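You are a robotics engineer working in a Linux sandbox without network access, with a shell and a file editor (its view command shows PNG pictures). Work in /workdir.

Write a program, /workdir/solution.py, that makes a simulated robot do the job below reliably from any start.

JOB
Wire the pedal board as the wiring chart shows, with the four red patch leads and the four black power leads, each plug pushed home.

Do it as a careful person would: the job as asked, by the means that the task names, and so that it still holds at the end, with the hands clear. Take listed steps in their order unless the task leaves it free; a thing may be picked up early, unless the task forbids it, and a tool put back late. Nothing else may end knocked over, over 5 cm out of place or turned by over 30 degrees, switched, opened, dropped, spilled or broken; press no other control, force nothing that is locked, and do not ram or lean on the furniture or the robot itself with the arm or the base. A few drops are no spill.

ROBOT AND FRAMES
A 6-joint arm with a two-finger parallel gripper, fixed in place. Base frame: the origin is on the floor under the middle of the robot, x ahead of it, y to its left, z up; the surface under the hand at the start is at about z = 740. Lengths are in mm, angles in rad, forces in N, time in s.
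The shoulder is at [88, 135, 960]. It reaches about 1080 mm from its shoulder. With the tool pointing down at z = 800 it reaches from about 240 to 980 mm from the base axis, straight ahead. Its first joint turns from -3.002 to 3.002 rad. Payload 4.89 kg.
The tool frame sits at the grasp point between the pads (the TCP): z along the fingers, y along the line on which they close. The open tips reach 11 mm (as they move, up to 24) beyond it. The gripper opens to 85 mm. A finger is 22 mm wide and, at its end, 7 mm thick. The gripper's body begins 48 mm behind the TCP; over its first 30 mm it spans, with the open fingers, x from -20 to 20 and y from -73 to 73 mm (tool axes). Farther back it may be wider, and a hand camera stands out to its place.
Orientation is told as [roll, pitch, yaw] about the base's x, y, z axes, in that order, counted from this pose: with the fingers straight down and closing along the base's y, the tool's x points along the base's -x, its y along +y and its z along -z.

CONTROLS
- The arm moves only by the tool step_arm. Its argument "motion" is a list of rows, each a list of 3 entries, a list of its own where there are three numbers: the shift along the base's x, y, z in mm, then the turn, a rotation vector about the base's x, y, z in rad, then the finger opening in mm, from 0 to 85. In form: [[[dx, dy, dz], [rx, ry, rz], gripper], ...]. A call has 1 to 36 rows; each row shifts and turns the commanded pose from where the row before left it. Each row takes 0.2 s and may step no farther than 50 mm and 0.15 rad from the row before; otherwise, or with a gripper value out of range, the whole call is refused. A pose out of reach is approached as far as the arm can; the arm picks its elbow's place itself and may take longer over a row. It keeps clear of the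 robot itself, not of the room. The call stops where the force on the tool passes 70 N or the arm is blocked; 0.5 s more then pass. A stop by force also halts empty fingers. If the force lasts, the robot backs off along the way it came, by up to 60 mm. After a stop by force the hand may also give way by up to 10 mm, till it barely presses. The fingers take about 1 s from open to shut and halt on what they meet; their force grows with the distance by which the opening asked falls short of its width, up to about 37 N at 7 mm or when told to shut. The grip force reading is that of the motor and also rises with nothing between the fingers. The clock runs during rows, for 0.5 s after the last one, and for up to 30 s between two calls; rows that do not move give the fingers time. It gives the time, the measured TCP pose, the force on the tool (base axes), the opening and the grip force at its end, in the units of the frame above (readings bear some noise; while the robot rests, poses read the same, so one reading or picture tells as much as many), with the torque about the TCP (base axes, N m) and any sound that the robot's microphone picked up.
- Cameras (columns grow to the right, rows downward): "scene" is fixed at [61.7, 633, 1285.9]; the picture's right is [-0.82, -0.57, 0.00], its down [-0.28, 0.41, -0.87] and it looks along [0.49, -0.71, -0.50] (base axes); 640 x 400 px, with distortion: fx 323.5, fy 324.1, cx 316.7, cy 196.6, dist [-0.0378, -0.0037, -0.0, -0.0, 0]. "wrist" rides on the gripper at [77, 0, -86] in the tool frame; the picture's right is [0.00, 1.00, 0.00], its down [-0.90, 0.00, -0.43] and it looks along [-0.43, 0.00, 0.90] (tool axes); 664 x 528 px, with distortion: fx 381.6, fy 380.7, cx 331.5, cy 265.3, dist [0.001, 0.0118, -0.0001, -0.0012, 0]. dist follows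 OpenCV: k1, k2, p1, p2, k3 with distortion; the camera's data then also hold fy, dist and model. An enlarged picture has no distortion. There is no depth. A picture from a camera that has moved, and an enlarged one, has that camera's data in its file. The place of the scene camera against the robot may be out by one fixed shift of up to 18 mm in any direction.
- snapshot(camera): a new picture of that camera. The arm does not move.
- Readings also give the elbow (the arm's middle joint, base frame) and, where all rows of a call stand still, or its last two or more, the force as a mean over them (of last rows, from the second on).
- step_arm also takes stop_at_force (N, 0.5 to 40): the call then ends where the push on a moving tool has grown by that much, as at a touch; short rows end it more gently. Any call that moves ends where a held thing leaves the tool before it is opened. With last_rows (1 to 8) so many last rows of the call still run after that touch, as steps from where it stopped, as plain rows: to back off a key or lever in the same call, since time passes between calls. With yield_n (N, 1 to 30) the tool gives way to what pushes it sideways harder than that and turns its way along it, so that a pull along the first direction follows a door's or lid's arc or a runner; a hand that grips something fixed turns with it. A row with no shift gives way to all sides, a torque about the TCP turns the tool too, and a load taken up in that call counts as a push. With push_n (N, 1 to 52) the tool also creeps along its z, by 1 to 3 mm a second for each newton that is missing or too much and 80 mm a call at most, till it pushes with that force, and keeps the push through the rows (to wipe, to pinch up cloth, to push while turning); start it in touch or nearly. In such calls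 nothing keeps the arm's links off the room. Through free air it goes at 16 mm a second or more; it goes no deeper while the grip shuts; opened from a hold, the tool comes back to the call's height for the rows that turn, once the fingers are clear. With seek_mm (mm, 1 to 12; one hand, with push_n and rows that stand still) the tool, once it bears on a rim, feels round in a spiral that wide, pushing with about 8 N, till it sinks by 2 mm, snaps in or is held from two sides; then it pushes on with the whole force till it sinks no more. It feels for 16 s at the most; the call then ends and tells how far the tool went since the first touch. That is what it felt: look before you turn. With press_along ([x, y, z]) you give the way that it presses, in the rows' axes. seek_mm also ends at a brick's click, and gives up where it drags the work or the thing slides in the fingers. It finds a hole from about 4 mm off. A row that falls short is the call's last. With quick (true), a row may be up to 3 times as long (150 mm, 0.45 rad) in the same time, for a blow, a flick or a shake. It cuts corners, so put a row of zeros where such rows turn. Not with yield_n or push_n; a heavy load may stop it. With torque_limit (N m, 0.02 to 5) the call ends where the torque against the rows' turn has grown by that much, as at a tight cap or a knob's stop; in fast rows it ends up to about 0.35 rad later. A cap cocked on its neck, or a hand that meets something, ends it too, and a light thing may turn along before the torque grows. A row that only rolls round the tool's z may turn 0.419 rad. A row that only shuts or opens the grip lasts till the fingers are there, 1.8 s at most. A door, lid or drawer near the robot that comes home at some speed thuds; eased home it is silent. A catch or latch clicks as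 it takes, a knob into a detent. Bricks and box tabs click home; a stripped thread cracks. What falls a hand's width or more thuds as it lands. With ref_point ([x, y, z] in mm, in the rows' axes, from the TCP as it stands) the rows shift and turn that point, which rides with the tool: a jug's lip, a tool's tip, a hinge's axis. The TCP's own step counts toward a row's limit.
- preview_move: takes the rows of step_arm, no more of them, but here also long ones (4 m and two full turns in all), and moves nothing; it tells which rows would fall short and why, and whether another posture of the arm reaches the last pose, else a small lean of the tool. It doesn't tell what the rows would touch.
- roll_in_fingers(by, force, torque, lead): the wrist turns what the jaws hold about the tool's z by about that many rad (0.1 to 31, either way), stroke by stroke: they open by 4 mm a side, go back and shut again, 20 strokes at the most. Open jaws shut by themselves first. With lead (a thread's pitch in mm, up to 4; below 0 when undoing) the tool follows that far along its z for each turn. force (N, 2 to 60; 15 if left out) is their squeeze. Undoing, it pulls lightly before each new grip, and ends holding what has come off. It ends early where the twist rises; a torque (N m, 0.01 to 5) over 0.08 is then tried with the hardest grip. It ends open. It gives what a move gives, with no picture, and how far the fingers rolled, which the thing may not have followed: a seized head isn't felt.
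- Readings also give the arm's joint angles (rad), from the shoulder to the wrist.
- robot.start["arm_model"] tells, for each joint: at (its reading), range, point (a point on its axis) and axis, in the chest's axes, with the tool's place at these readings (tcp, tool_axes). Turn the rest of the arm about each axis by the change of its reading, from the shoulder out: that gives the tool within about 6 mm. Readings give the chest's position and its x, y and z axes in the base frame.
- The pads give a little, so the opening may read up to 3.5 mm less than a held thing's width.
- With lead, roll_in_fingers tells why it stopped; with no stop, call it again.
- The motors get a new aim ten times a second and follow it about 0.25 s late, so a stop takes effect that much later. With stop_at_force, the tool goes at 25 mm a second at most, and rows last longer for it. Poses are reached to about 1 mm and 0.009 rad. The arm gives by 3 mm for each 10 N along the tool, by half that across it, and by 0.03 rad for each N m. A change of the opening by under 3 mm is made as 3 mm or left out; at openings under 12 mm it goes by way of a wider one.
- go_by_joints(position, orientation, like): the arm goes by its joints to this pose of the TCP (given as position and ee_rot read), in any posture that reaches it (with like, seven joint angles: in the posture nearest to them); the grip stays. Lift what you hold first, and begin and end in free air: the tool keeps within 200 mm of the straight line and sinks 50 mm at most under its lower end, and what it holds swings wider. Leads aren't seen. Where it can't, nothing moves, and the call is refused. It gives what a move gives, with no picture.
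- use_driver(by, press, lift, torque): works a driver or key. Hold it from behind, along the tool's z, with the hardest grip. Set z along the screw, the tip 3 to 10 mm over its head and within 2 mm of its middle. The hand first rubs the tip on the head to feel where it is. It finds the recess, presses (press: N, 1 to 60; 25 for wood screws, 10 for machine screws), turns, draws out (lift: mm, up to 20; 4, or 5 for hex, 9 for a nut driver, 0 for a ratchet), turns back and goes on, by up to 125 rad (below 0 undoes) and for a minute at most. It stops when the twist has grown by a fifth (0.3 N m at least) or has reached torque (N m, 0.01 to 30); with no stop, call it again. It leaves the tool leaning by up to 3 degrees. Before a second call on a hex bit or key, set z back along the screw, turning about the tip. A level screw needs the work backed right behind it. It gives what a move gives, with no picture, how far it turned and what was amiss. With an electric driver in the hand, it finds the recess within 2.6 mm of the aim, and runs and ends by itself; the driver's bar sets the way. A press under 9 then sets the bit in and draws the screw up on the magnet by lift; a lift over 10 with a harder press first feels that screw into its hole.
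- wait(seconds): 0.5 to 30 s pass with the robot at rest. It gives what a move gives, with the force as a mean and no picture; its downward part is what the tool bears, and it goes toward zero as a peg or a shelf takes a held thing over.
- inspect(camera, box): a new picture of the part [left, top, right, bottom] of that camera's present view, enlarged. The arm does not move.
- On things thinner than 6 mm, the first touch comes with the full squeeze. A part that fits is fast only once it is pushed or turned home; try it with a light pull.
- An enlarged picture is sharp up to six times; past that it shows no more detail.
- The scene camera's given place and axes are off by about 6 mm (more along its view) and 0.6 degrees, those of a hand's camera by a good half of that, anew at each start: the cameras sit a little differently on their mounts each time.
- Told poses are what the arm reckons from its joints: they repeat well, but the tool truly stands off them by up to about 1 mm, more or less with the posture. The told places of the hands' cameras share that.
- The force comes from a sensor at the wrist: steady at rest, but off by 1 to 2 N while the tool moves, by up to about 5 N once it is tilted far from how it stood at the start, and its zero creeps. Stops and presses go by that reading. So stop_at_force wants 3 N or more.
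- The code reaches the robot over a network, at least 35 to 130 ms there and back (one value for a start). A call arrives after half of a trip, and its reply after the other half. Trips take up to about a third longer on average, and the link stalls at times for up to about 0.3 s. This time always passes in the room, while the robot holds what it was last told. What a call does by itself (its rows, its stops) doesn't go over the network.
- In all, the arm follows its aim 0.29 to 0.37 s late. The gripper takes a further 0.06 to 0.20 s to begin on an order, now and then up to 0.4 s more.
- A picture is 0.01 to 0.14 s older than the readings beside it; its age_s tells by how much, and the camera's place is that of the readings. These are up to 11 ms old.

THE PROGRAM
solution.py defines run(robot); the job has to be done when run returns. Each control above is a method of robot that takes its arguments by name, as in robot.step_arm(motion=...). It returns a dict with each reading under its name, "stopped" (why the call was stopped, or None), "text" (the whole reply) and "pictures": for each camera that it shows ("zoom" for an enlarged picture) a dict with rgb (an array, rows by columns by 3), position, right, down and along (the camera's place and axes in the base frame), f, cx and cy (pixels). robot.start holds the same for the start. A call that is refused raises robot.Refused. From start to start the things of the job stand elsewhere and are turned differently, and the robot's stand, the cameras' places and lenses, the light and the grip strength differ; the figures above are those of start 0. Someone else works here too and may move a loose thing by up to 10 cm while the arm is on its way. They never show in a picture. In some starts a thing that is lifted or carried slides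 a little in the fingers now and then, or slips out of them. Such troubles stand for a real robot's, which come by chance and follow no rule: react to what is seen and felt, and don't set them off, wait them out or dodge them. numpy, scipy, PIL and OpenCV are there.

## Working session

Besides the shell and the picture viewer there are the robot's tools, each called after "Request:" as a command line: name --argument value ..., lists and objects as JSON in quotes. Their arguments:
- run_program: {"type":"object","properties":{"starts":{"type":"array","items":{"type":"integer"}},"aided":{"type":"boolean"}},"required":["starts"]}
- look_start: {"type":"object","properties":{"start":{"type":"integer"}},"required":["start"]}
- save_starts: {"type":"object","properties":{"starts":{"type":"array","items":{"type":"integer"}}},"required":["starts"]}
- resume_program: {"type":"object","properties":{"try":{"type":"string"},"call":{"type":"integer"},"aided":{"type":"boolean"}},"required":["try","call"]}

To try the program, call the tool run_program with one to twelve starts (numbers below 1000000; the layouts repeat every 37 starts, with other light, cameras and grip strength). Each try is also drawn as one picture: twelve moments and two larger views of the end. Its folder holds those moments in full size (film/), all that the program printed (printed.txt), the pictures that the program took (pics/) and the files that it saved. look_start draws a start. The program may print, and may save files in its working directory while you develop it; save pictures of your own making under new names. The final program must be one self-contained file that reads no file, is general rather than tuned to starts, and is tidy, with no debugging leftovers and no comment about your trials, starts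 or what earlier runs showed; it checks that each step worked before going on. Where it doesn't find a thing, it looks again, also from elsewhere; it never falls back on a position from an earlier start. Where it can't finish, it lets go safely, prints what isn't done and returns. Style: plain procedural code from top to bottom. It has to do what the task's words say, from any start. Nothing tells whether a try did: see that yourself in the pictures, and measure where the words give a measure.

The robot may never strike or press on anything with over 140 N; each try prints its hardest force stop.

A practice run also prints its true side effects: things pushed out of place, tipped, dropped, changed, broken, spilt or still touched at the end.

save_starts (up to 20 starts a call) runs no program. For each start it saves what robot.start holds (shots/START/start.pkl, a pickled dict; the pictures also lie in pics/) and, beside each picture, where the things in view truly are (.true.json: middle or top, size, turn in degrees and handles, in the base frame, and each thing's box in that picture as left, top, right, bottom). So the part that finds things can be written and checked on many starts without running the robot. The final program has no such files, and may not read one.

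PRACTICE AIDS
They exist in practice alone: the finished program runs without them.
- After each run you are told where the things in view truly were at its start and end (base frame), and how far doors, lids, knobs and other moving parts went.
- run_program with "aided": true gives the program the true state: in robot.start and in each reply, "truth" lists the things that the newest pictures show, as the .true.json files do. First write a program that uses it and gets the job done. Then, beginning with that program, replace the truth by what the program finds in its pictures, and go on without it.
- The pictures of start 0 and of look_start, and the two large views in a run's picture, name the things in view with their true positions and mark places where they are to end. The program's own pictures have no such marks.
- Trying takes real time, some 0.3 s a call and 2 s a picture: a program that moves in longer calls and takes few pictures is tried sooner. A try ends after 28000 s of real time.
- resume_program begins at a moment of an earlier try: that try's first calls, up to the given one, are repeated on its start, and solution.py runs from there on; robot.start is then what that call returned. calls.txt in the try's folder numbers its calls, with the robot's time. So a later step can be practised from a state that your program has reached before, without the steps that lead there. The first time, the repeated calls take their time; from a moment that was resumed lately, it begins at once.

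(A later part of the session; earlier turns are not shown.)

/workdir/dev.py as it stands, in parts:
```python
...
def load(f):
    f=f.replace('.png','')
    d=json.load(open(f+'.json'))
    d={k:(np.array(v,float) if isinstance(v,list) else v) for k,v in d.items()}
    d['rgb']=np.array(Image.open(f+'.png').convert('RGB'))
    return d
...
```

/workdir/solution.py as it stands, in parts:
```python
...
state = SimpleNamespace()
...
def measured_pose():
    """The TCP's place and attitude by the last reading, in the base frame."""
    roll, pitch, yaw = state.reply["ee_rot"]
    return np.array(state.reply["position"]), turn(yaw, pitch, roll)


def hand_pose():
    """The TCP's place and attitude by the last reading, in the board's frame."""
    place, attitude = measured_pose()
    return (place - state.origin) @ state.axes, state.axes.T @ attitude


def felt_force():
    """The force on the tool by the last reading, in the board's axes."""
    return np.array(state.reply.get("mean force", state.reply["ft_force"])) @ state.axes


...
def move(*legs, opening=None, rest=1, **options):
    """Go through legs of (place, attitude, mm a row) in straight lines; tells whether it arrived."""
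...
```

```bash
cd /workdir && cat src/d_board.py src/e_survey.py
```

```text
# ---------------------------------------------------------------- finding the board

def set_frame(origin, yaw):
    state.origin, state.axes = np.array(origin, float), turn(yaw)


def spot_pedals(picture):
    """Set the board's frame roughly from its blue, orange and green pedals, if they are in view."""
    cell = 4.0
    place = camera_pose(picture)[0]
    xs, ys = (np.arange(middle - 700, middle + 700, cell) for middle in place[:2])
    view = flat_view(picture, xs, ys, PEDAL_HEIGHT)
    hue, saturation, value = cv2.split(cv2.cvtColor(view / 255, cv2.COLOR_RGB2HSV))
    found = []
    for low, high, least in ((200, 245, 0.45), (14, 40, 0.68), (95, 170, 0.35)):
        mask = (hue > low) & (hue < high) & (saturation > least) & (value > 0.12)
        mask = ndimage.binary_opening(ndimage.binary_fill_holes(mask), iterations=2)
        _, _, sizes, middles = cv2.connectedComponentsWithStats(mask.astype(np.uint8))
        found.append([middle[::-1] * cell + [xs[0], ys[0]] for size, middle in zip(sizes, middles)
                      if 3000 < size[cv2.CC_STAT_AREA] * cell ** 2 < 14000])
    for blue, orange, green in itertools.product(*found):
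        left = (blue - green) / np.linalg.norm(blue - green)
        if max(np.linalg.norm(blue - orange - 232 * left), np.linalg.norm(orange - green - 104 * left)) < 22:
            ahead = np.array([left[1], -left[0]])
            origin = (blue + orange) / 2 - 45 * ahead
            set_frame([*origin, BENCH_Z], np.arctan2(ahead[1], ahead[0]))
            return True
    return False


def socket_place(name):
    return np.array([0.0, SOCKETS[name][1], SOCKET_HEIGHT])


def see_socket(picture, name, reach):
    """Where an empty socket shows on the board's front, within reach of its expected place, or None."""
    cell = 0.25
    steps = np.arange(-reach - 10, reach + 10.01, cell)
    points = socket_place(name) + np.stack(np.meshgrid([0], steps, steps, indexing="ij"), -1)[0]
    face = sample(picture["rgb"].max(2), project(picture, points))
    radius = np.hypot(*np.meshgrid(*[np.arange(-10, 10.01, cell)] * 2))
    if SOCKETS[name][0] == "red":
        pattern, mask = soft_step((radius - 3.5) / 0.4), radius < 6.5
    else:
        pattern = soft_step((radius - 7.5) / 0.4) + 0.6 * np.exp(-((radius - 3.3) / 0.5) ** 2)
        mask = radius < 9.5
    match = cv2.matchTemplate(face, pattern.astype(np.float32), cv2.TM_CCOEFF_NORMED,
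                              mask=mask.astype(np.float32))
    match = np.where(np.abs(match) <= 1, match, 0)
    i, j = np.unravel_index(match.argmax(), match.shape)
    if match[i, j] < 0.87 or min(i, j) == 0 or max(i, j) == len(match) - 1:
        return None
    fine = [0.5 * (a - c) / (a - 2 * b + c) for a, b, c in (match[i - 1:i + 2, j], match[i, j - 1:j + 2])]
    return socket_place(name) + [0, (i + fine[0]) * cell - reach, (j + fine[1]) * cell - reach]


def fit_board(pictures, reach):
    """Fit the board's frame and the camera's mount to the sockets seen; tells whether they agree."""
    sightings = []
    for picture in pictures:
        seen = {name: see_socket(picture, name, reach) for name in SOCKETS}
        names = [name for name in SOCKETS if seen[name] is not None]
        if len(names) >= 3:
            sightings.append((picture, np.array([socket_place(name) for name in names]),
                              project(picture, np.array([seen[name] for name in names]))))
    if len(sightings) < 0.7 * len(pictures):
        return False

    def misfit(values):
        set_frame(values[:3], values[3])
        state.mount = values[4:].copy()
        errors = [(project(picture, points) - pixels).ravel() for picture, points, pixels in sightings]
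        return np.concatenate(errors + [values[4:7] / 30, values[7:] * 20])

    guess = np.r_[state.origin, np.arctan2(state.axes[1, 0], state.axes[0, 0]), state.mount]
    best = least_squares(misfit, guess, loss="soft_l1", f_scale=0.4, x_scale="jac").x
    return np.median(np.abs(misfit(best)[:-6])) < 0.6


def measure_board():
    """Look at the sockets from several sides; tells whether board and camera are now known exactly."""
    views = [(0, 0, -0.35, 0), (200, 0, -0.35, 0), (30, 0.5, -0.35, 0), (0, 0, -0.35, -0.4),
             (0, 0, -0.7, 0), (0, 0, -0.35, 0.4), (-30, -0.5, -0.35, 0), (-170, 0, -0.35, 0), (0, 0, 0, 0)]
    pictures = []
    for along, yaw, pitch, roll in views:
        move(([-60, along, 115 if pitch else 85], turn(yaw, pitch, roll), 45), opening=85, rest=2)
        pictures.append(snapshot())
        if len(pictures) == 1 and not fit_board(pictures, 14):
            return False
    return fit_board(pictures, 8) and fit_board(pictures, 3)


def find_board():
    """Look over the benches from above, one stretch after another, till the board is found."""
    for height, reach in ((370, 700), (440, 560)):
        for bearing in (-0.7, -0.35, 0.0, 0.35, 0.7, -1.0):
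            set_frame([0, 0, BENCH_Z], 0)
            state.mount = np.zeros(6)
            here, attitude = hand_pose()
            there = [reach * np.cos(bearing), reach * np.sin(bearing), height]
            move(([*here[:2], height], attitude, 45), (there, turn(0, -0.15), 45), opening=85)
            if spot_pedals(snapshot()) and measure_board():
                return
    raise Trouble("the pedal board wasn't found")


# ---------------------------------------------------------------- seeing the leads from above

MAP_X = np.arange(-400.0, 60.0)
MAP_Y = np.arange(-520.0, 600.0)
TRACE_STEPS = 30


def heading(yaw, pitch=0.0):
    """Unit vectors for yaws and upward pitches."""
    yaw, pitch = np.broadcast_arrays(yaw, pitch)
    return np.stack([np.cos(yaw) * np.cos(pitch), np.sin(yaw) * np.cos(pitch), np.sin(pitch)], -1)


def wrapped(angle):
    return (angle + np.pi) % (2 * np.pi) - np.pi


def new_plug(kind, place, yaw, pitch=0.0, socket=None):
    return SimpleNamespace(kind=kind, place=np.array(place, float), yaw=yaw, pitch=pitch, socket=socket)


def along_plug(plug, distance):
    """Points on a plug's axis, so far ahead of its body's front face."""
    return plug.place + np.multiply.outer(distance, heading(plug.yaw, plug.pitch))


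def colour_maps(rgb, blur):
    """How surely each pixel is red, and how surely grey (black or metal), beside the brown bench."""
    level = np.log(cv2.GaussianBlur(np.float32(rgb / state.bench_colour), (0, 0), blur) + 0.02)
    return {"red": soft_step((level[..., 0] - level[..., 1] - 0.5) / 0.2),
            "grey": soft_step((level[..., 2] - level[..., 0] - 0.22) / 0.11),
            "level": level[..., 0]}


def bench_maps(pictures):
    """Maps of the bench at 1 mm a cell, from pictures that were taken at one place."""
    views = [flat_view(picture, MAP_X, MAP_Y, 5.0) for picture in pictures]
    seen = [ndimage.binary_erosion(view.max(2) > 0, iterations=3) for view in views]
    before_board = np.outer((MAP_X > -240) & (MAP_X < -30), (MAP_Y > -300) & (MAP_Y < 330))
    whole, covered = views[0], seen[0]
    for view, part in zip(views[1:], seen[1:]):
        both = covered & part
        whole = np.where(covered[..., None], whole, view * whole[both].mean() / view[both].mean())
        covered = covered | part
    state.bench_colour = np.median(whole[covered & before_board], axis=0)
    whole[~covered] = state.bench_colour
    maps = colour_maps(whole, 0.7)
    level = maps["level"]
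    disc = cv2.getStructuringElement(cv2.MORPH_ELLIPSE, (9, 9))
    dark_line = soft_step((cv2.morphologyEx(level, cv2.MORPH_BLACKHAT, disc) - 0.45) / 0.2)
    dark_line *= 1 - cv2.dilate(maps["red"], disc)
    maps["black"] = maps["grey"] * soft_step((-0.1 - level) / 0.12)
    maps["metal"] = soft_step((level + 0.25 * maps["grey"] - 0.1) / 0.15) * (1 - maps["red"])
    maps["black cable"] = np.maximum(np.maximum(maps["black"], dark_line), 0.55 * cv2.dilate(maps["red"], None))
    maps["red cable"] = np.maximum(maps["red"], 0.4 * maps["black"])
    for kind in SHAPES:
        maps[kind + " cable"][~covered] = 0.5
        maps[kind + " cable"] = cv2.GaussianBlur(maps[kind + " cable"], (0, 0), 0.8)
    maps["eye"] = camera_pose(pictures[0])[0]
    maps["rgb"] = whole  #DBG
    maps["edge"] = bench_edge((level > 0.5) & (maps["grey"] < 0.3) & (maps["red"] < 0.3))
    return maps


def bench_edge(wood):
    """The bench's front edge as x for each y of the map, from where its pale wooden lip begins."""
    wood = ndimage.binary_opening(wood, np.ones((3, 15))) & (MAP_X < -150)[:, None]
    columns = np.flatnonzero(wood.any(0) & (np.abs(MAP_Y) < 300))
    if len(columns) < 100:
        return np.full(len(MAP_Y), MAP_X[0])
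    lip = MAP_X[-1] - wood[::-1, columns].argmax(0)
    half = len(columns) // 2
    slope = np.median((lip[-half:] - lip[:half]) / (columns[-half:] - columns[:half]))
    return np.median(lip - slope * MAP_Y[columns]) + slope * MAP_Y - 10


def read_map(maps, name, x, y, z=5.0):
    """A map's values where it shows the points of two-dimensional arrays x, y, z."""
    eye = maps["eye"]
    stretch = (eye[2] - 5.0) / (eye[2] - z)
    return sample(maps[name], np.stack([eye[1] + (y - eye[1]) * stretch - MAP_Y[0],
                                        eye[0] + (x - eye[0]) * stretch - MAP_X[0]], -1))


# What a lying plug looks like: map, weight, places along its axis, places across it.
LOOKS = {
    "red": [("red", 0.6, range(-28, 0, 4), (-5, -2, 2, 5)), ("red", -0.4, range(-28, 0, 4), (-9, 9)),
            ("red", -0.2, (-33, 3), (-5, 0, 5)), ("black", 0.15, (-37, -35, -33), (-1, 1)),
            ("metal", 0.13, range(5, 29, 4), (-1, 1)), ("grey", 0.12, range(5, 29, 4), (-1, 1))],
    "black": [("black", 0.65, range(-24, -1, 3), (-4.2, -2.5, 2.5, 4.2)),
              ("black", -0.4, range(-24, -1, 3), (-8, 8)), ("black", -0.15, (-32, 3), (-5.5, 5.5)),
              ("black", 0.15, range(-42, -26, 3), (0,)), ("metal", 0.2, (3, 5, 7), (-1, 0, 1)),
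              ("black", -0.1, (12, 15, 18), (0,))],
}


def plug_likeness(maps, kind, poses):
    """How well the maps fit a lying plug at each pose (x, y of the body's middle, and yaw)."""
    x, y, yaw = poses.T[:, :, None]
    total = 0.0
    for name, weight, alongs, acrosses in LOOKS[kind]:
        along, across = (grid.ravel() for grid in np.meshgrid(alongs, acrosses))
        along = along + SHAPES[kind].body / 2
        total = total + weight * read_map(maps, name, x + along * np.cos(yaw) - across * np.sin(yaw),
                                          y + along * np.sin(yaw) + across * np.cos(yaw),
                                          SHAPES[kind].radius).mean(1)
    return total


def find_loose_plugs(maps, kind, seated):
    """The plugs of one kind that lie on the bench, the clearest first."""
    shape, eye = SHAPES[kind], maps["eye"]
    bulk = cv2.GaussianBlur(maps[kind], (0, 0), 3.0)
    likely = (bulk > 0.6) & (cv2.blur(maps[kind], (31, 31)) < 0.8) & (bulk > cv2.dilate(bulk, None) - 0.04)
    likely[np.ix_(MAP_X > -6, (MAP_Y > -305) & (MAP_Y < 400))] = False
    likely &= MAP_X[:, None] > maps["edge"]
    spots = np.unique(np.argwhere(likely) // 3, axis=0) * 3 + [MAP_X[0] + 1, MAP_Y[0] + 1]
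    for plug in seated:
        body = along_plug(plug, np.linspace(-shape.body - 4, 0, 8))
        body = eye[:2] + (body - eye)[:, :2] * (eye[2] - 5) / (eye[2] - SOCKET_HEIGHT)
        spots = spots[np.linalg.norm(spots[:, None] - body, axis=2).min(1) > shape.radius]
    yaws = np.linspace(-np.pi, np.pi, 36, endpoint=False)
    rough = []
    for spot in spots:
        poses = np.column_stack([np.tile(spot, (len(yaws), 1)), yaws])
        likeness = plug_likeness(maps, kind, poses)
        rough.append((likeness.max(), poses[likeness.argmax()]))
    nearby = np.array(list(itertools.product(np.linspace(-2.1, 2.1, 7), np.linspace(-2.1, 2.1, 7),
                                             np.linspace(-0.16, 0.16, 9))))
    plugs = []
    for likeness, pose in sorted(rough, key=lambda entry: -entry[0]):
        bodies = [along_plug(plug, np.linspace(-shape.body - 4, 4, 12))[:, :2] for plug in plugs]
        if likeness < 0.4 or any(np.linalg.norm(body - pose[:2], axis=1).min() < 8 for body in bodies):
            continue
        likeness = plug_likeness(maps, kind, pose + nearby)
        x, y, yaw = pose + nearby[np.argsort(-likeness)[:6]].mean(0)
        plugs.append(new_plug(kind, [x, y, shape.radius] + heading(yaw) * shape.body / 2, wrapped(yaw)))
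        plugs[-1].likeness = likeness.max()
    return sorted((plug for plug in plugs if plug.likeness > 0.5), key=lambda plug: -plug.likeness)


def cable_height(plug, distance):
    """About how high a cable runs, so far along it from its plug."""
    low = SHAPES[plug.kind].cable_radius
    return low + (plug.place[2] - low) * np.cos(np.minimum(distance / 125.0, 1) * np.pi / 2) ** 2


def trace_half(maps, plug):
    """The likeliest ways of a cable from a plug to its middle: points, last headings and costs."""
    shape = SHAPES[plug.kind]
    step = shape.cable / 2 / TRACE_STEPS
    bends = np.array([-0.5, -0.32, -0.18, -0.07, 0, 0.07, 0.18, 0.32, 0.5])
    ways = along_plug(plug, -shape.body - shape.sleeve)[None, None, :2]
    yaws, costs = np.array([plug.yaw + np.pi]), np.zeros(1)
    for count in range(1, TRACE_STEPS + 1):
        parent = np.repeat(np.arange(len(ways)), len(bends))
        bend = np.tile(bends, len(ways))
        yaws = yaws[parent] + bend
        stride = step * heading(yaws)[:, :2]
        ends = ways[parent, -1] + stride
        probes = np.stack([ends, ends - stride / 2], 1)
        shown = read_map(maps, plug.kind + " cable", probes[..., 0], probes[..., 1],
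                         cable_height(plug, count * step)).mean(1)
        costs = costs[parent] + 2.0 * (1 - shown) ** 2 + 3.0 * bend ** 2
        order = np.argsort(costs)
        cells = np.round(np.column_stack([ends / 1.5, yaws / 0.15]))[order] @ [1e6, 1e3, 1]
        keep = order[np.sort(np.unique(cells, return_index=True)[1])[:350]]
        ways = np.concatenate([ways[parent[keep]], ends[keep, None]], 1)
        yaws, costs = yaws[keep], costs[keep]
    heights = cable_height(plug, step * np.arange(TRACE_STEPS + 1))
    return np.dstack([ways, np.tile(heights, (len(ways), 1))]), yaws, costs


def join_halves(one, other):
    """The cheapest cable made of two traced halves: its cost and its points."""
    gap = other[0][None, :, -1, :2] - one[0][:, None, -1, :2]
    forward = heading(one[1])[:, None, :2]
    lengthwise = (gap * forward).sum(2)
    sideways = gap[..., 1] * forward[..., 0] - gap[..., 0] * forward[..., 1]
    costs = (one[2][:, None] + other[2] + 3.0 * wrapped(one[1][:, None] - other[1] + np.pi) ** 2
             + np.minimum((lengthwise / 9) ** 2 + (sideways / 4) ** 2, 40))
    i, j = np.unravel_index(costs.argmin(), costs.shape)
    return costs[i, j], np.concatenate([one[0][i], other[0][j][-2::-1]])


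def strangeness(one, other):
    """How far two plugs are from where the two ends of any one lead were last known to be."""
    gaps = [sum(min(np.linalg.norm(new.place - old.place), 40) for new, old in zip((one, other), ends))
            for lead in state.leads if lead.kind == one.kind for ends in (lead.plugs, lead.plugs[::-1])]
    return min(gaps, default=0.0)


def find_leads(maps, kind):
    """The four leads of one kind, each with its two plugs and its cable; fewer where plugs don't show."""
    seated = [new_plug(kind, socket_place(name), 0.0, socket=name)
              for name in sorted(state.filled) if SOCKETS[name][0] == kind]
    plugs = (seated + find_loose_plugs(maps, kind, seated))[:11]
    halves = [trace_half(maps, plug) for plug in plugs]
    doubts = [-10 if plug.socket else 30 * max(0.8 - plug.likeness, 0) for plug in plugs]
    options = {}
    for i, j in itertools.combinations(range(len(plugs)), 2):
        misfit, cable = join_halves(halves[i], halves[j])
        if misfit < 38:
            cost = misfit + doubts[i] + doubts[j] + 0.15 * strangeness(plugs[i], plugs[j])
            options[i, j] = SimpleNamespace(kind=kind, plugs=[plugs[i], plugs[j]], cable=cable, cost=cost)
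            options[i, j].misfit = misfit  #DBG
    choices = [pairs for count in range(5) for pairs in itertools.combinations(options, count)
               if len(set(sum(pairs, ()))) == 2 * count]
    return [options[pair] for pair in min(choices, key=lambda pairs: sum(options[p].cost - 45 for p in pairs))]


def survey():
    """Look down on the bench and work out how the leads lie."""
    attitude = turn(0, 0.2)
    move((np.array([-170, 40, 510]) - attitude @ CAMERA_AT, attitude, 45), opening=85, rest=2)
    maps = bench_maps([enlarged([0, 5, 400, 321]), enlarged([264, 5, 664, 321])])
    leads = find_leads(maps, "red") + find_leads(maps, "black")
    dbg_survey(maps, leads)  #DBG
    state.leads, state.edge = leads, maps["edge"]
```

```bash
cd /workdir && cat src/f_close.py src/z_run.py src/zz_dbg.py build.sh dev.py dev2.py mont.py
```

```text
# ---------------------------------------------------------------- seeing one plug from near by

def outline(kind, sides=True):
    """Points of a plug's outline: place along the axis, radius, angle round it, and the end faced."""
    shape = SHAPES[kind]
    back = -shape.body - shape.sleeve
    runs = [(3, shape.pin - 2, shape.pin_radius, shape.pin_radius, 6),
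            (-shape.body - 2, back + 1, shape.sleeve_radii[0] - 0.35, shape.sleeve_radii[1] + 0.2, 5)]
    if sides:
        runs.append((-shape.body + 1, -1, shape.radius, shape.radius, 14))
    points = [(along, radius, angle, 0) for first, last, wide, narrow, count in runs for angle in (0, np.pi)
              for along, radius in np.linspace((first, wide), (last, narrow), count)]
    rims = [(0, shape.radius, 1, 16), (shape.pin - 0.6, shape.pin_radius - 0.2, 1, 8),
            (-shape.body, shape.radius - 0.3, -1, 16), (back, shape.sleeve_radii[1], -1, 4)]
    points += [(along, radius, angle, end) for along, radius, end, count in rims
               for angle in np.linspace(0.35, np.pi - 0.35, count)]
    return np.array(points).T


def outline_pixels(picture, points, poses, margin):
    """For poses (x, y, z, yaw, pitch) of a plug, pixels just inside and just outside of its outline."""
    along, radius, angle, end = points[:, None, :, None]
    axis = heading(poses[:, 3], poses[:, 4])[:, None]
    middle = poses[:, None, :3] + along * axis
    sight = middle - camera_pose(picture)[0]
    sight /= np.linalg.norm(sight, axis=2, keepdims=True)
    across = np.cross(axis, sight)
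    across /= np.linalg.norm(across, axis=2, keepdims=True)
    facing = np.sign((sight * axis).sum(2, keepdims=True)) * np.cross(axis, across)
    rim = middle + radius * (np.cos(angle) * across + end * np.sin(angle) * facing)
    outward = margin * (np.cos(angle) * across + end * np.sin(angle) * np.cross(sight, across))
    return project(picture, rim - outward), project(picture, rim + outward)


def search(score, guess, spread):
    """Climb to the best of score(poses, margin) by ever narrower random tries."""
    chance = np.random.default_rng(0)
    tries = guess + chance.normal(size=(900, len(guess))) * spread
    for margin in np.geomspace(1.8, 0.35, 12):
        best = tries[np.argsort(-score(tries, margin))[:30]]
        tries = best.mean(0) + chance.normal(size=(250, 30)) @ (best - best.mean(0)) * 1.25 / np.sqrt(30)
    return best.mean(0), score(best.mean(0)[None], 0.7)[0]


def fit_lying_plug(plug, pictures):
    """A plug's exact pose by its outline against the bench, and how well that fits (up to 1)."""
    shape, points = SHAPES[plug.kind], outline(plug.kind)
    on_red = (points[1] > 6) & (plug.kind == "red")
    maps = [colour_maps(picture["rgb"], 1.3) for picture in pictures]
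    layers = [np.dstack([colours["red"], colours["grey"]]) for colours in maps]

    def score(poses, margin):
        poses = poses + np.pad(heading(poses[:, 3], poses[:, 4]) * shape.body / 2, ((0, 0), (0, 2)))
        total = 0.0
        for picture, layer in zip(pictures, layers):
            inner, outer = outline_pixels(picture, points, poses, margin)
            contrast = sample(layer, inner) - sample(layer, outer)
            total = total + np.where(on_red, contrast[..., 0], contrast[..., 1]).mean(1)
        return total / len(pictures)

    guess = np.r_[along_plug(plug, -shape.body / 2), plug.yaw, plug.pitch]
    pose, fit = search(score, guess, [2.0, 2.0, 2.0, 0.06, 0.06])
    return new_plug(plug.kind, pose[:3] + heading(*pose[3:]) * shape.body / 2, *pose[3:], plug.socket), fit


def picture_of(point, width):
    """An enlarged picture, so many pixels of the whole view wide, round a point."""
    place, attitude = hand_pose()
    seen = ((point - place) @ attitude - CAMERA_AT) @ CAMERA_AXES
    lens = state.robot.start["pictures"]["wrist"]
    size = np.array(lens["rgb"].shape[1::-1])
    half = size * width / size[0] / 2
    middle = np.clip(seen[:2] / seen[2] * lens["f"] + [lens["cx"], lens["cy"]], half, size - half)
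    return enlarged([*(middle - half), *(middle + half)])


def look_closely(plug):
    """Look at a plug from both sides above it; gives its exact pose, or None if it isn't there."""
    middle = along_plug(plug, -8.0)
    attitude = turn(np.clip(plug.yaw, -0.5, 0.5), -0.2)
    pictures = []
    for side in (-38, 38):
        place = np.array([*middle[:2], 115.0]) + attitude @ [0, side, 0]
        place[0] = min(place[0], -45)
        move((place, attitude, 45), rest=2)
        pictures.append(picture_of(middle, 210))
    found, fit = fit_lying_plug(plug, pictures)
    dbg("close", plug, found, fit)  #DBG
    return found if fit > 0.3 else None


LEAN = -0.22

def grasp_pose(plug):
    shape = SHAPES[plug.kind]
    attitude = turn(plug.yaw, LEAN)
    point = along_plug(plug, -shape.hold)
    height = 24.3 * np.cos(LEAN) - 11 * np.sin(LEAN) + 0.8 + max(point[2] - shape.radius - 1.5, 0)
    return point + attitude[:, 2] * (height - point[2]) / attitude[2, 2], attitude

def lead_points(lead, skip=None):
    sh = SHAPES[lead.kind]
    c = lead.cable
    if skip is lead.plugs[0]: c = c[8:]
    if skip is lead.plugs[1]: c = c[:-8]
    out = [np.column_stack([c, np.full(len(c), sh.cable_radius)])]
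    for p in lead.plugs:
        if p is not skip:
            t = np.arange(-sh.body - sh.sleeve, sh.pin, 4.)
            out.append(np.column_stack([along_plug(p, t), np.where((t > 0) | (t < -sh.body), 3, sh.radius)]))
    return np.concatenate(out)

def crowding(plug):
    sh = SHAPES[plug.kind]
    P = np.concatenate([lead_points(l, plug) for l in state.leads])
    q = (P[:, :3] - along_plug(plug, -sh.hold)) @ turn(plug.yaw)
    return np.minimum(13 + P[:, 3] - np.abs(q[:, 0] + .22 * q[:, 2]), sh.radius + 11 + P[:, 3] - np.abs(q[:, 1])).max()

def plug_in(plug, name):
    shape = SHAPES[plug.kind]
    state.opening = 2 * shape.radius + 6
    plug = look_closely(plug)
    if plug is None: return
    place, attitude = grasp_pose(plug)
    move((place + 50 * UP, attitude, 45), rest=0)
    ok = move((place + 8 * UP, attitude, 5), (place, attitude, 2), stop_at_force=5)
    dbg('down', ok, hand_pose()[0] - place, felt_force())
    set_fingers(0)
    dbg('grip', state.reply['width'], state.reply['grip_force'], felt_force())
    place, attitude = hand_pose()
    held = (plug.place - place) @ attitude
    enlarged([245, 280, 425, 423])
    back = min(0, -8 - along_plug(plug, shape.pin)[0])
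    level = turn(0, LEAN + plug.pitch)
    home = socket_place(name) - level @ held
    before = home - [shape.pin + 5, 0, 0]
    high = before + 22 * UP
    move((place + [back, 0, 2], attitude, 10), ([place[0] + back, place[1], high[2]], attitude, 15), (high, level, 20))
    dbg('carried', state.reply['width'], felt_force())
    if state.reply['width'] > 9:
        enlarged([245, 280, 425, 423])
        dbg('held', plug.kind, hand_pose(), held, plug.pitch)
        move((before, level, 8))
        dbg('before', felt_force())
        enlarged([245, 280, 425, 423])
        dbg('held', plug.kind, hand_pose(), held, plug.pitch)
        state.heard = ""
        ok = move((home + [7, 0, 0], level, 2), rest=3, stop_at_force=19)
        dbg('push', name, ok, hand_pose()[0] - home, felt_force(), state.heard)
        if 'snap' in state.heard: state.filled.add(name)
        move((hand_pose()[0], level, 5))
    set_fingers(2 * shape.radius + 6)
    move((hand_pose()[0] + level[:, 2] * 70, level, 20), rest=0)

def run(robot):
    state.robot, state.reply, state.heard, state.opening = robot, robot.start, "", 85.0
    state.filled, state.leads = set(), []
    state.aim = measured_pose()
    find_board()
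    dbg_cal()
    for _ in range(20):
        survey()
        jobs = []
        for kind in SHAPES:
            links = sorted([sorted(c, key=lambda n: SOCKETS[n][1]) for c in CHART if SOCKETS[c[0]][0] == kind and not set(c) & state.filled], key=lambda c: SOCKETS[c[0]][1] + SOCKETS[c[1]][1])
            free = sorted([l for l in state.leads if l.kind == kind and not any(p.socket for p in l.plugs)], key=lambda l: l.cable[:, 1].mean())
            for l, c in zip(free, links):
                for p, n in zip(sorted(l.plugs, key=lambda p: p.place[1]), c):
                    jobs.append((max(crowding(p), 0) * 50 + abs(p.place[1] - SOCKETS[n][1]) + 30, p, n))
        for l in state.leads:
            for p, q in (l.plugs, l.plugs[::-1]):
                if q.socket and not p.socket:
                    n = [x for c in CHART if q.socket in c for x in c if x != q.socket][0]
                    if n not in state.filled: jobs.append((max(crowding(p), 0) * 50 + abs(p.place[1] - SOCKETS[n][1]), p, n))
        if not jobs: break
        c, p, n = min(jobs, key=lambda j: j[0])
        dbg('job', p, n, crowding(p))
        plug_in(p, n)
    dbg_end()


DBG = dict(log=[], pics=0, surveys=0, text=[])
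def _fmt(a):
    if isinstance(a, SimpleNamespace) and hasattr(a, 'yaw'): return '<%s %s y%.2f p%.2f %s>' % (a.kind, np.round(a.place, 1), a.yaw, a.pitch, a.socket or '')
    if isinstance(a, np.ndarray): return np.array2string(a, precision=2, suppress_small=True) if a.size < 9 else '..'
    if isinstance(a, (float, np.floating)): return '%.2f' % a
    if isinstance(a, (tuple, list)): return '(' + ' '.join(map(_fmt, a)) + ')'
    if isinstance(a, SimpleNamespace): return '.'
    return str(a)
def dbg(*a):
    import copy
    DBG['log'].append((DBG['pics'],) + copy.deepcopy(a))
    with open('log.txt', 'a') as f: f.write('%5.0f p%d ' % (state.reply['time'], DBG['pics']) + ' '.join(map(_fmt, a)) + '\n')
def dbg_cal():
    import pickle
    pickle.dump((state.origin, state.axes, state.mount), open('cal.pkl', 'wb')); dbg('cal', state.origin, state.mount)
def dbg_survey(maps, leads):
    import pickle
    dbg('SURVEY', DBG['surveys'], len(leads), [round(l.misfit) for l in leads], SimpleNamespace(leads=leads, old=state.leads, filled=state.filled, colour=state.bench_colour, edge=maps['edge']))
    cv2.imwrite('s%02d.jpg' % DBG['surveys'], draw_survey(maps, leads)[..., ::-1]); DBG['surveys'] += 1
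    pickle.dump(DBG['log'], open('log.pkl', 'wb'))
def dbg_end():
    import pickle
    dbg('END', len(state.filled))
    pickle.dump(DBG['log'], open('log.pkl', 'wb'))
_enlarged = enlarged
def enlarged(box):
    DBG['pics'] += 1
    return _enlarged(box)
def draw_survey(maps,leads,sc=1.0):
    im=np.clip(maps['rgb']*(100/state.bench_colour[0]),0,255).astype(np.uint8)[::-1,::-1].copy()
    if sc!=1: im=cv2.resize(im,None,fx=sc,fy=sc,interpolation=cv2.INTER_CUBIC)
    eye=maps['eye']
    def px(P):
        P=np.atleast_2d(P);q=eye[:2]+(P[:,:2]-eye[:2])*((eye[2]-5)/(eye[2]-P[:,2]))[:,None]
        return np.round(np.column_stack([MAP_Y[-1]-q[:,1],MAP_X[-1]-q[:,0]])*sc*16).astype(np.int32)
    cols=[(0,255,255),(255,255,0),(0,255,0),(255,0,255)]
    for k,l in enumerate(leads):
        c=cols[k%4]
        for q in px(l.cable): cv2.circle(im,tuple(q),10,c,-1,cv2.LINE_AA,4)
        q=px(l.cable[len(l.cable)//2])[0]//16
        cv2.putText(im,'%.0f'%getattr(l,'misfit',0),(q[0]-5,q[1]+15),0,.4,c)
        for p in l.plugs:
            sh=SHAPES[p.kind];q=px(along_plug(p,np.array([-sh.body,0])))
            cv2.line(im,tuple(q[0]),tuple(q[1]),c,1,cv2.LINE_AA,4)
            if hasattr(p,'likeness'):cv2.putText(im,'%.0f'%(100*p.likeness),(q[1][0]//16+6,q[1][1]//16),0,.35,(255,255,255))
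    return im[int(30*sc):int(-30*sc),int(90*sc):int(-110*sc)]
#!/bin/bash
cd /workdir
if [ "$1" = final ]; then cat src/[a-z]_*.py | grep -v '#DBG' > solution.py; else cat src/[a-z]_*.py src/zz_dbg.py > solution.py; fi
python -c "import ast;ast.parse(open('solution.py').read())"; wc -l solution.py; date
import json,numpy as np,cv2
from PIL import Image
np.set_printoptions(precision=2,suppress=True,linewidth=160)
def load(f):
    f=f.replace('.png','')
    d=json.load(open(f+'.json'))
    d={k:(np.array(v,float) if isinstance(v,list) else v) for k,v in d.items()}
    d['rgb']=np.array(Image.open(f+'.png').convert('RGB'))
    return d
def ray(p,u,v):
    x=(u-p['cx'])/p['f'];y=(v-p['cy'])/p.get('fy',p['f'])
    d=p['along']+x*p['right']+y*p['down']
    return d/np.linalg.norm(d)
def tri(obs):
    A=np.zeros((3,3));b=np.zeros(3)
    for p,u,v in obs:
        d=ray(p,u,v);M=np.eye(3)-np.outer(d,d);A+=M;b+=M@p['position']
    return np.linalg.solve(A,b)
def onplane(p,u,v,ax,val):
    d=ray(p,u,v);return p['position']+d*(val-p['position'][ax])/d[ax]
import glob,pickle,sys,os,time
from dev import load,Image,json
exec(''.join(open(f).read() for f in sorted(glob.glob('/workdir/src/[a-y]_*.py'))))
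np.set_printoptions(precision=2,suppress=True,linewidth=160)
def setcal(d):
    state.origin,state.axes,state.mount=pickle.load(open(d+'/cal.pkl','rb'))
def tile(ims,cols,out):
    h=max(i.shape[0] for i in ims);w=max(i.shape[1] for i in ims)
    M=np.zeros((h*((len(ims)+cols-1)//cols),w*cols,3),np.uint8)
    for k,i in enumerate(ims):
        if i.ndim==2:i=np.dstack([i]*3)
        M[h*(k//cols):h*(k//cols)+i.shape[0],w*(k%cols):w*(k%cols)+i.shape[1]]=np.clip(i,0,255)
    Image.fromarray(M).save(out)
def draw_survey(maps,leads,sc=1.0):
    im=np.clip(maps['rgb']*(100/state.bench_colour[0]),0,255).astype(np.uint8)[::-1,::-1].copy()
    if sc!=1: im=cv2.resize(im,None,fx=sc,fy=sc,interpolation=cv2.INTER_CUBIC)
    eye=maps['eye']
    def px(P):
        P=np.atleast_2d(P);q=eye[:2]+(P[:,:2]-eye[:2])*((eye[2]-5)/(eye[2]-P[:,2]))[:,None]
        return np.round(np.column_stack([MAP_Y[-1]-q[:,1],MAP_X[-1]-q[:,0]])*sc*16).astype(np.int32)
    cols=[(0,255,255),(255,255,0),(0,255,0),(255,0,255)]
    for k,l in enumerate(leads):
        c=cols[k%4]
        for q in px(l.cable): cv2.circle(im,tuple(q),10,c,-1,cv2.LINE_AA,4)
        q=px(l.cable[len(l.cable)//2])[0]//16
        cv2.putText(im,'%.0f'%getattr(l,'misfit',0),(q[0]-5,q[1]+15),0,.4,c)
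        for p in l.plugs:
            sh=SHAPES[p.kind];q=px(along_plug(p,np.array([-sh.body,0])))
            cv2.line(im,tuple(q[0]),tuple(q[1]),c,1,cv2.LINE_AA,4)
            if hasattr(p,'likeness'):cv2.putText(im,'%.0f'%(100*p.likeness),(q[1][0]//16+6,q[1][1]//16),0,.35,(255,255,255))
    return im[int(30*sc):int(-30*sc),int(90*sc):int(-110*sc)]
import sys
from PIL import Image, ImageDraw
# usage: mont.py out cols scale rot files...
out,cols,sc,rot=sys.argv[1],int(sys.argv[2]),float(sys.argv[3]),int(sys.argv[4])
fs=sys.argv[5:]
ims=[]
for f in fs:
    im=Image.open(f).convert('RGB')
    if rot: im=im.rotate(180)
    im=im.resize((int(im.width*sc),int(im.height*sc)),Image.LANCZOS)
    ImageDraw.Draw(im).text((3,3),'/'.join(f.split('/')[-3:]).replace('pics/',''),fill=(0,255,255))
    ims.append(im)
w=max(i.width for i in ims);h=max(i.height for i in ims)
M=Image.new('RGB',(w*cols,h*((len(ims)+cols-1)//cols)))
for k,i in enumerate(ims): M.paste(i,(w*(k%cols),h*(k//cols)))
M.save(out)
```

```bash
cd /workdir && ls runs && ls runs/008_start1 | head -50 && head -60 runs/008_start1/log.txt | cut -c1-220
```

```text
002_start1
003_start0
004_start0
005_start0
006_start0
007_start0
007_start1
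007_start2
007_start3
007_start4
007_start5
007_start6
007_start7
007_start8
007_start9
008_start0
008_start1
008_start4
cal.pkl
calls.txt
film
film.png
log.pkl
log.txt
pics
printed.txt
s00.jpg
s01.jpg
s02.jpg
s03.jpg
s04.jpg
s05.jpg
s06.jpg
s07.jpg
s08.jpg
s09.jpg
s10.jpg
s11.jpg
s12.jpg
s13.jpg
s14.jpg
s15.jpg
s16.jpg
s17.jpg
s18.jpg
s19.jpg
solution.py
   24 p0 cal [ 722.59 -492.94  739.27] [ 1.02 -1.42 -4.39 -0.    0.01 -0.01]
   30 p2 SURVEY 0 8 (3 3 3 3 7 6 9 11) .
   30 p2 job <black [-42.1 119.3   5.8] y-0.05 p0.00 > CHORUS 9V -19.56
   37 p4 close <black [-42.1 119.3   5.8] y-0.05 p0.00 > <black [-43.  119.    5.6] y-0.06 p-0.08 > 0.46
   42 p4 down True [ 0.29 -0.7   0.41] [ 0.42 -0.99  0.2 ]
   44 p4 grip 11.50 34.00 [ 0.28 -1.03  0.24]
   46 p5 carried 11.50 [-0.09 -0.5  -0.6 ]
   46 p6 held black ([-37.12 115.19  77.13] ..) [ 14.87   0.71 -25.58] -0.08
   48 p6 before [ 0.31 -0.49 -0.8 ]
   48 p7 held black ([-37.01 114.89  55.03] ..) [ 14.87   0.71 -25.58] -0.08
   52 p7 push CHORUS 9V False [0.63 1.09 0.38] [-17.87   3.8    3.17] snap
   58 p9 SURVEY 1 8 (3 3 3 3 13 6 6 9) .
   58 p9 job <red [-104.7  168.3    7. ] y-0.04 p0.00 > CHORUS OUT -1.44
   64 p11 close <red [-104.7  168.3    7. ] y-0.04 p0.00 > <red [-105.1  168.3    6.4] y-0.05 p-0.08 > 0.64
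   69 p11 down True [ 0.31 -0.33 -0.59] [ 1.12 -0.67 -0.2 ]
   71 p11 grip 14.00 33.90 [ 1.14 -0.53 -0.16]
   74 p12 carried 14.00 [ 0.7   0.22 -0.5 ]
   74 p13 held red ([-57.17 146.63  74.83] ..) [ 16.     0.3  -24.08] -0.08
   76 p13 before [ 0.9   0.12 -0.6 ]
   76 p14 held red ([-57.16 146.53  53.03] ..) [ 16.     0.3  -24.08] -0.08
   79 p14 push CHORUS OUT False [-14.63   0.31  -1.12] [ 5.62 -0.67 -2.4 ] 
   86 p16 SURVEY 2 8 (3 3 3 3 16 7 6 9) .
   86 p16 job <red [ -6.4 152.7   7. ] y0.03 p0.00 > CHORUS OUT -12.47
   93 p18 close <red [ -6.4 152.7   7. ] y0.03 p0.00 > <red [ -3.1 149.6  16.5] y-0.05 p0.12 > 0.17
   96 p20 SURVEY 3 8 (3 3 2 3 17 7 7 9) .
   96 p20 job <red [ -6.4 152.7   7. ] y0.03 p0.00 > CHORUS OUT -12.47
  102 p22 close <red [ -6.4 152.7   7. ] y0.03 p0.00 > <red [ -1.9 151.1  19.3] y0.02 p0.04 > 0.21
  105 p24 SURVEY 4 8 (3 3 3 2 16 6 6 9) .
  105 p24 job <red [ -6.1 152.8   7. ] y0.03 p0.00 > CHORUS OUT -12.58
  111 p26 close <red [ -6.1 152.8   7. ] y0.03 p0.00 > <red [ -4.3 151.4  17.9] y0.01 p0.10 > 0.18
  114 p28 SURVEY 5 8 (3 3 3 2 16 6 7 9) .
  114 p28 job <red [ -6.1 152.8   7. ] y0.03 p0.00 > CHORUS OUT -12.58
  120 p30 close <red [ -6.1 152.8   7. ] y0.03 p0.00 > <red [-13.7 146.5  36.8] y-0.19 p0.77 > 0.30
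  123 p32 SURVEY 6 8 (3 3 3 2 16 7 7 9) .
  123 p32 job <red [ -6.4 152.9   7. ] y0.03 p0.00 > CHORUS OUT -12.70
  130 p34 close <red [ -6.4 152.9   7. ] y0.03 p0.00 > <red [ -3.5 151.7  17.6] y0.02 p0.09 > 0.18
  132 p36 SURVEY 7 8 (3 3 4 3 16 7 6 9) .
  132 p36 job <red [ -6.  152.6   7. ] y0.02 p0.00 > CHORUS OUT -12.48
  139 p38 close <red [ -6.  152.6   7. ] y0.02 p0.00 > <red [ -2.9 150.8  10.8] y-0.01 p-0.09 > 0.17
  142 p40 SURVEY 8 8 (3 3 3 3 16 7 7 9) .
  142 p40 job <red [ -6.1 152.6   7. ] y0.03 p0.00 > CHORUS OUT -12.34
  148 p42 close <red [ -6.1 152.6   7. ] y0.03 p0.00 > <red [ -2.3 151.   11.2] y-0.01 p-0.06 > 0.16
  151 p44 SURVEY 9 8 (3 2 3 3 17 7 6 9) .
  151 p44 job <red [ -6.  152.6   7. ] y0.02 p0.00 > CHORUS OUT -12.48
  157 p46 close <red [ -6.  152.6   7. ] y0.02 p0.00 > <red [ -3.9 151.6  18.3] y0.02 p0.11 > 0.18
  160 p48 SURVEY 10 8 (3 3 3 3 17 7 7 9) .
  160 p48 job <red [ -6.1 152.8   7. ] y0.03 p0.00 > CHORUS OUT -12.58
  166 p50 close <red [ -6.1 152.8   7. ] y0.03 p0.00 > <red [ -3.6 150.9  13.4] y0.00 p-0.06 > 0.16
  169 p52 SURVEY 11 8 (3 3 3 3 16 7 6 9) .
  169 p52 job <red [ -6.1 152.8   7. ] y0.03 p0.00 > CHORUS OUT -12.58
  176 p54 close <red [ -6.1 152.8   7. ] y0.03 p0.00 > <red [ -2.1 150.2  21.3] y-0.03 p0.25 > 0.20
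  178 p56 SURVEY 12 8 (3 3 3 3 16 6 6 9) .
  178 p56 job <red [ -5.9 153.    7. ] y0.03 p0.00 > CHORUS OUT -12.66
  185 p58 close <red [ -5.9 153.    7. ] y0.03 p0.00 > <red [ -3.3 152.   17.4] y0.01 p0.13 > 0.18
  188 p60 SURVEY 13 8 (3 3 2 3 16 7 7 9) .
  188 p60 job <red [ -6.1 152.8   7. ] y0.03 p0.00 > CHORUS OUT -12.58
  194 p62 close <red [ -6.1 152.8   7. ] y0.03 p0.00 > <red [ -2.2 150.7  11.1] y-0.01 p-0.07 > 0.17
  197 p64 SURVEY 14 8 (3 3 3 3 16 7 7 9) .
  197 p64 job <red [ -6.1 152.8   7. ] y0.03 p0.00 > CHORUS OUT -12.58
  203 p66 close <red [ -6.1 152.8   7. ] y0.03 p0.00 > <red [ -2.9 151.8  17.1] y0.01 p0.14 > 0.18
```

```bash
cd /workdir && head -40 runs/008_start4/log.txt | cut -c1-220; ls runs/008_start4/pics | head -20; head -40 runs/008_start4/calls.txt | cut -c1-200
```

```text
   22 p0 cal [ 702.49 -472.4   739.37] [ 0.94 -1.59  0.56 -0.    0.    0.  ]
   28 p2 SURVEY 0 8 (3 3 3 2 11 7 4 6) .
   28 p2 job <red [-142.4  187.     7. ] y0.00 p0.00 > DELAY IN -1.64
   35 p4 close <red [-142.4  187.     7. ] y0.00 p0.00 > <red [-141.8  186.8    6. ] y-0.02 p-0.04 > 0.72
   40 p4 down True [-0.4   0.02  0.41] [-0.9   0.11  1.9 ]
   41 p4 grip 13.50 34.00 [-0.71  0.17  2.01]
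   44 p5 carried 13.50 [0.21 0.9  0.8 ]
   44 p6 held red ([-58.23 189.23  77.43] ..) [ 16.73  -0.08 -25.62] -0.04
   46 p6 before [0.01 1.8  1.  ]
   46 p7 held red ([-58.03 189.23  55.93] ..) [ 16.73  -0.08 -25.62] -0.04
   50 p7 push DELAY IN False [-9.5  -0.8  -1.35] [-0.  -0.3  0.8] 
   57 p9 SURVEY 1 8 (3 2 3 2 7 12 4 6) .
   57 p9 job <red [ -1.1 197.3   7. ] y0.00 p0.00 > DELAY IN -32.30
   63 p11 close <red [ -1.1 197.3   7. ] y0.00 p0.00 > <red [  3.  192.1  21. ] y-0.04 p0.19 > 0.22
   66 p13 SURVEY 2 8 (3 2 3 2 12 7 5 6) .
   66 p13 job <red [ -0.8 197.7   7. ] y-0.01 p0.00 > DELAY IN -32.85
   72 p15 close <red [ -0.8 197.7   7. ] y-0.01 p0.00 > <red [  1.7 194.2  14.1] y0.03 p0.00 > 0.17
   75 p17 SURVEY 3 8 (3 2 3 2 12 8 5 6) .
   75 p17 job <red [ -1.2 197.7   7. ] y-0.01 p0.00 > DELAY IN -33.31
   81 p19 close <red [ -1.2 197.7   7. ] y-0.01 p0.00 > <red [ -2.  190.7  26.9] y-0.05 p0.25 > 0.33
   86 p19 down False [-0.02  0.08 13.94] [-0.8  0.   0.7]
   87 p19 grip 14.10 33.30 [-1.87 -5.5   0.65]
   90 p20 carried 14.10 [-0.7  0.7  0.1]
   90 p21 held red ([-48.24 187.07  89.23] ..) [ 13.97   2.61 -32.11] 0.25
   92 p21 before [-0.9   0.51  0.4 ]
   92 p22 held red ([-47.94 186.87  67.83] ..) [ 13.97   2.61 -32.11] 0.25
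   95 p22 push DELAY IN False [-16.43   1.28  -1.78] [-3.7   0.72 -1.4 ] 
  102 p24 SURVEY 4 8 (3 2 3 3 7 11 5 7) .
  102 p24 job <red [-28.6 182.9   7. ] y-0.12 p0.00 > DELAY IN -21.27
  108 p26 close <red [-28.6 182.9   7. ] y-0.12 p0.00 > <red [-28.9 182.6   6.2] y-0.14 p-0.04 > 0.72
  113 p26 down True [ 0.18 -0.66  1.61] [0.41 1.   1.  ]
  115 p26 grip 14.10 34.00 [0.43 0.78 0.99]
  118 p27 carried 14.10 [-0.9   0.71  1.2 ]
  118 p28 held red ([-56.64 187.72  80.63] ..) [ 15.33   0.66 -26.81] -0.04
  119 p28 before [0.31 1.4  1.4 ]
  119 p29 held red ([-56.34 187.82  58.63] ..) [ 15.33   0.66 -26.81] -0.04
  123 p29 push DELAY IN False [-8.5  -0.07 -0.12] [ 0.41  1.4  -1.3 ] 
  131 p31 SURVEY 5 8 (3 2 3 2 12 8 5 7) .
  131 p31 job <red [  0.2 197.4   7. ] y-0.01 p0.00 > DELAY IN -32.88
  137 p33 close <red [  0.2 197.4   7. ] y-0.01 p0.00 > <red [  3.7 192.3   8.3] y-0.02 p-0.16 > 0.17
000_scene.json
000_scene.png
000_wrist.json
000_wrist.png
002_wrist.json
002_wrist.png
004_wrist.json
004_wrist.png
007_wrist.json
007_wrist.png
009_wrist.json
009_wrist.png
011_wrist.json
011_wrist.png
014_wrist.json
014_wrist.png
016_wrist.json
016_wrist.png
018_wrist.json
018_wrist.png
1 1.6 s step_arm
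2 1.8 s snapshot
3 4.3 s step_arm
4 4.4 s snapshot
5 6.7 s step_arm
6 6.8 s snapshot
7 8.7 s step_arm
8 8.8 s snapshot
9 11.1 s step_arm
10 11.2 s snapshot
11 13.3 s step_arm
12 13.3 s snapshot
13 15.4 s step_arm
14 15.5 s snapshot
15 17.8 s step_arm
16 17.9 s snapshot
17 19.8 s step_arm
18 19.9 s snapshot
19 21.7 s step_arm
20 21.8 s snapshot
21 28.3 s step_arm
22 28.4 s inspect
23 28.6 s inspect
24 33.0 s step_arm
25 33.1 s inspect
26 34.6 s step_arm
27 34.6 s inspect
28 36.0 s step_arm
29 39.7 s step_arm
30 41.4 s step_arm
31 41.5 s inspect
32 44.5 s step_arm
33 44.6 s inspect
34 46.1 s step_arm
35 46.2 s inspect
36 50.1 s step_arm
37 51.1 s step_arm
38 52.6 s step_arm
39 54.1 s step_arm
40 56.7 s step_arm
```

```bash
cd /workdir && cat runs/008_start4/printed.txt | head; python mont.py /tmp/m.png 3 0.7 0 runs/008_start4/pics/025_zoom.png runs/008_start4/pics/027_zoom.png runs/008_start4/pics/031_zoom.png runs/008_start4/pics/033_zoom.png runs/008_start4/pics/035_zoom.png runs/008_start4/pics/045_zoom.png 2>&1 | tail -1; ls runs/008_start4/pics | grep png | sed -n 10,30p
```

```text
FileNotFoundError: [Errno 2] No such file or directory: 'runs/008_start4/pics/025_zoom.png'
018_wrist.png
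021_wrist.png
023_wrist.png
026_zoom.png
027_zoom.png
029_zoom.png
032_zoom.png
037_zoom.png
039_zoom.png
042_zoom.png
049_zoom.png
050_zoom.png
053_zoom.png
055_zoom.png
057_zoom.png
058_zoom.png
061_zoom.png
063_zoom.png
065_zoom.png
066_zoom.png
069_zoom.png
```

```bash
cd /workdir && python mont.py /tmp/m.png 3 0.8 0 runs/008_start4/pics/{029,032,037,039,042,053}_zoom.png
```

```text
(no output)
```

View /tmp/m.png

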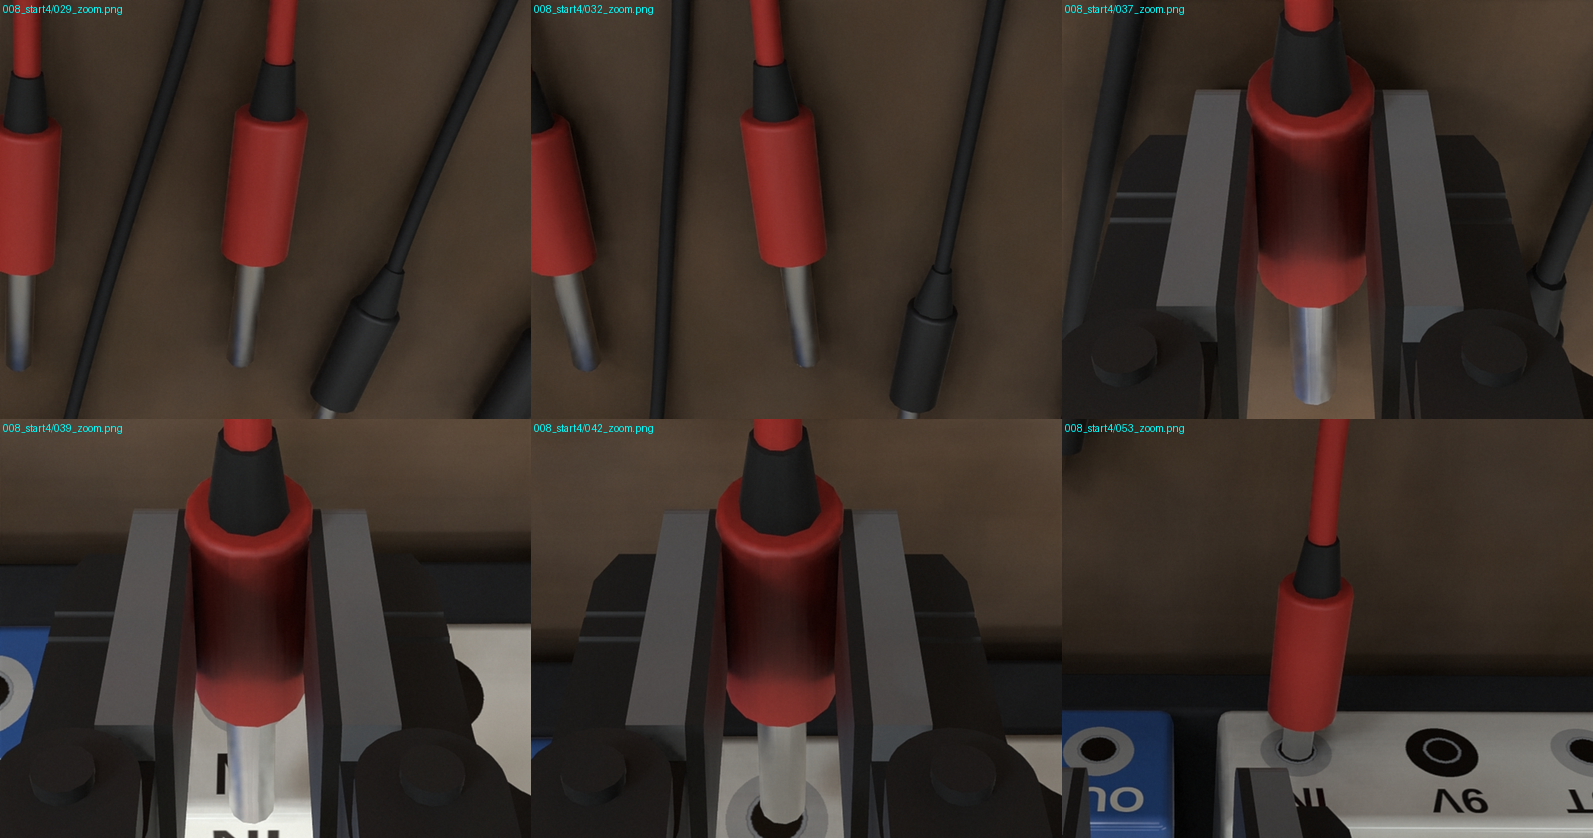

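```bash
cd /workdir && cat > exp.sh <<'EOF'
#!/bin/bash
# usage: exp.sh rundir expfile  -> solution.py = sources (without z_run) + dbg + experiment with calibration of rundir
cd /workdir
python - "$1" "$2" <<'PY'
import sys,glob,pickle
o,a,m=pickle.load(open(sys.argv[1]+'/cal.pkl','rb'))
s=''.join(open(f).read() for f in sorted(glob.glob('src/[a-y]_*.py')))+open('src/zz_dbg.py').read()
s+='''
def setup(robot):
    state.robot, state.reply, state.heard = robot, robot.start, ""
    state.filled, state.leads = set(), []
    state.aim = measured_pose()
    state.origin,state.axes,state.mount=np.array(%r),np.array(%r),np.array(%r)
    np.set_printoptions(precision=2,suppress=True,linewidth=160)
'''%(o.tolist(),a.tolist(),m.tolist())
s+=open(sys.argv[2]).read()
open('solution.py','w').write(s)
PY
EOF
chmod +x exp.sh
cat > /tmp/e1.py <<'EOF'
def run(robot):
    setup(robot); state.opening=0.0
    p,a=hand_pose()
    print(p)
    ok=move((p+[42,0,0],a,2),rest=3,stop_at_force=19)
    print(hand_pose()[0]-p, state.reply['text'])
    for k in range(3):
        ok=move((p+[42,0,0],a,2),rest=3,stop_at_force=19)
        print(hand_pose()[0]-p, felt_force(), state.reply['stopped'], state.heard)
EOF
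./exp.sh runs/008_start4 /tmp/e1.py
```

```text
(no output)
```

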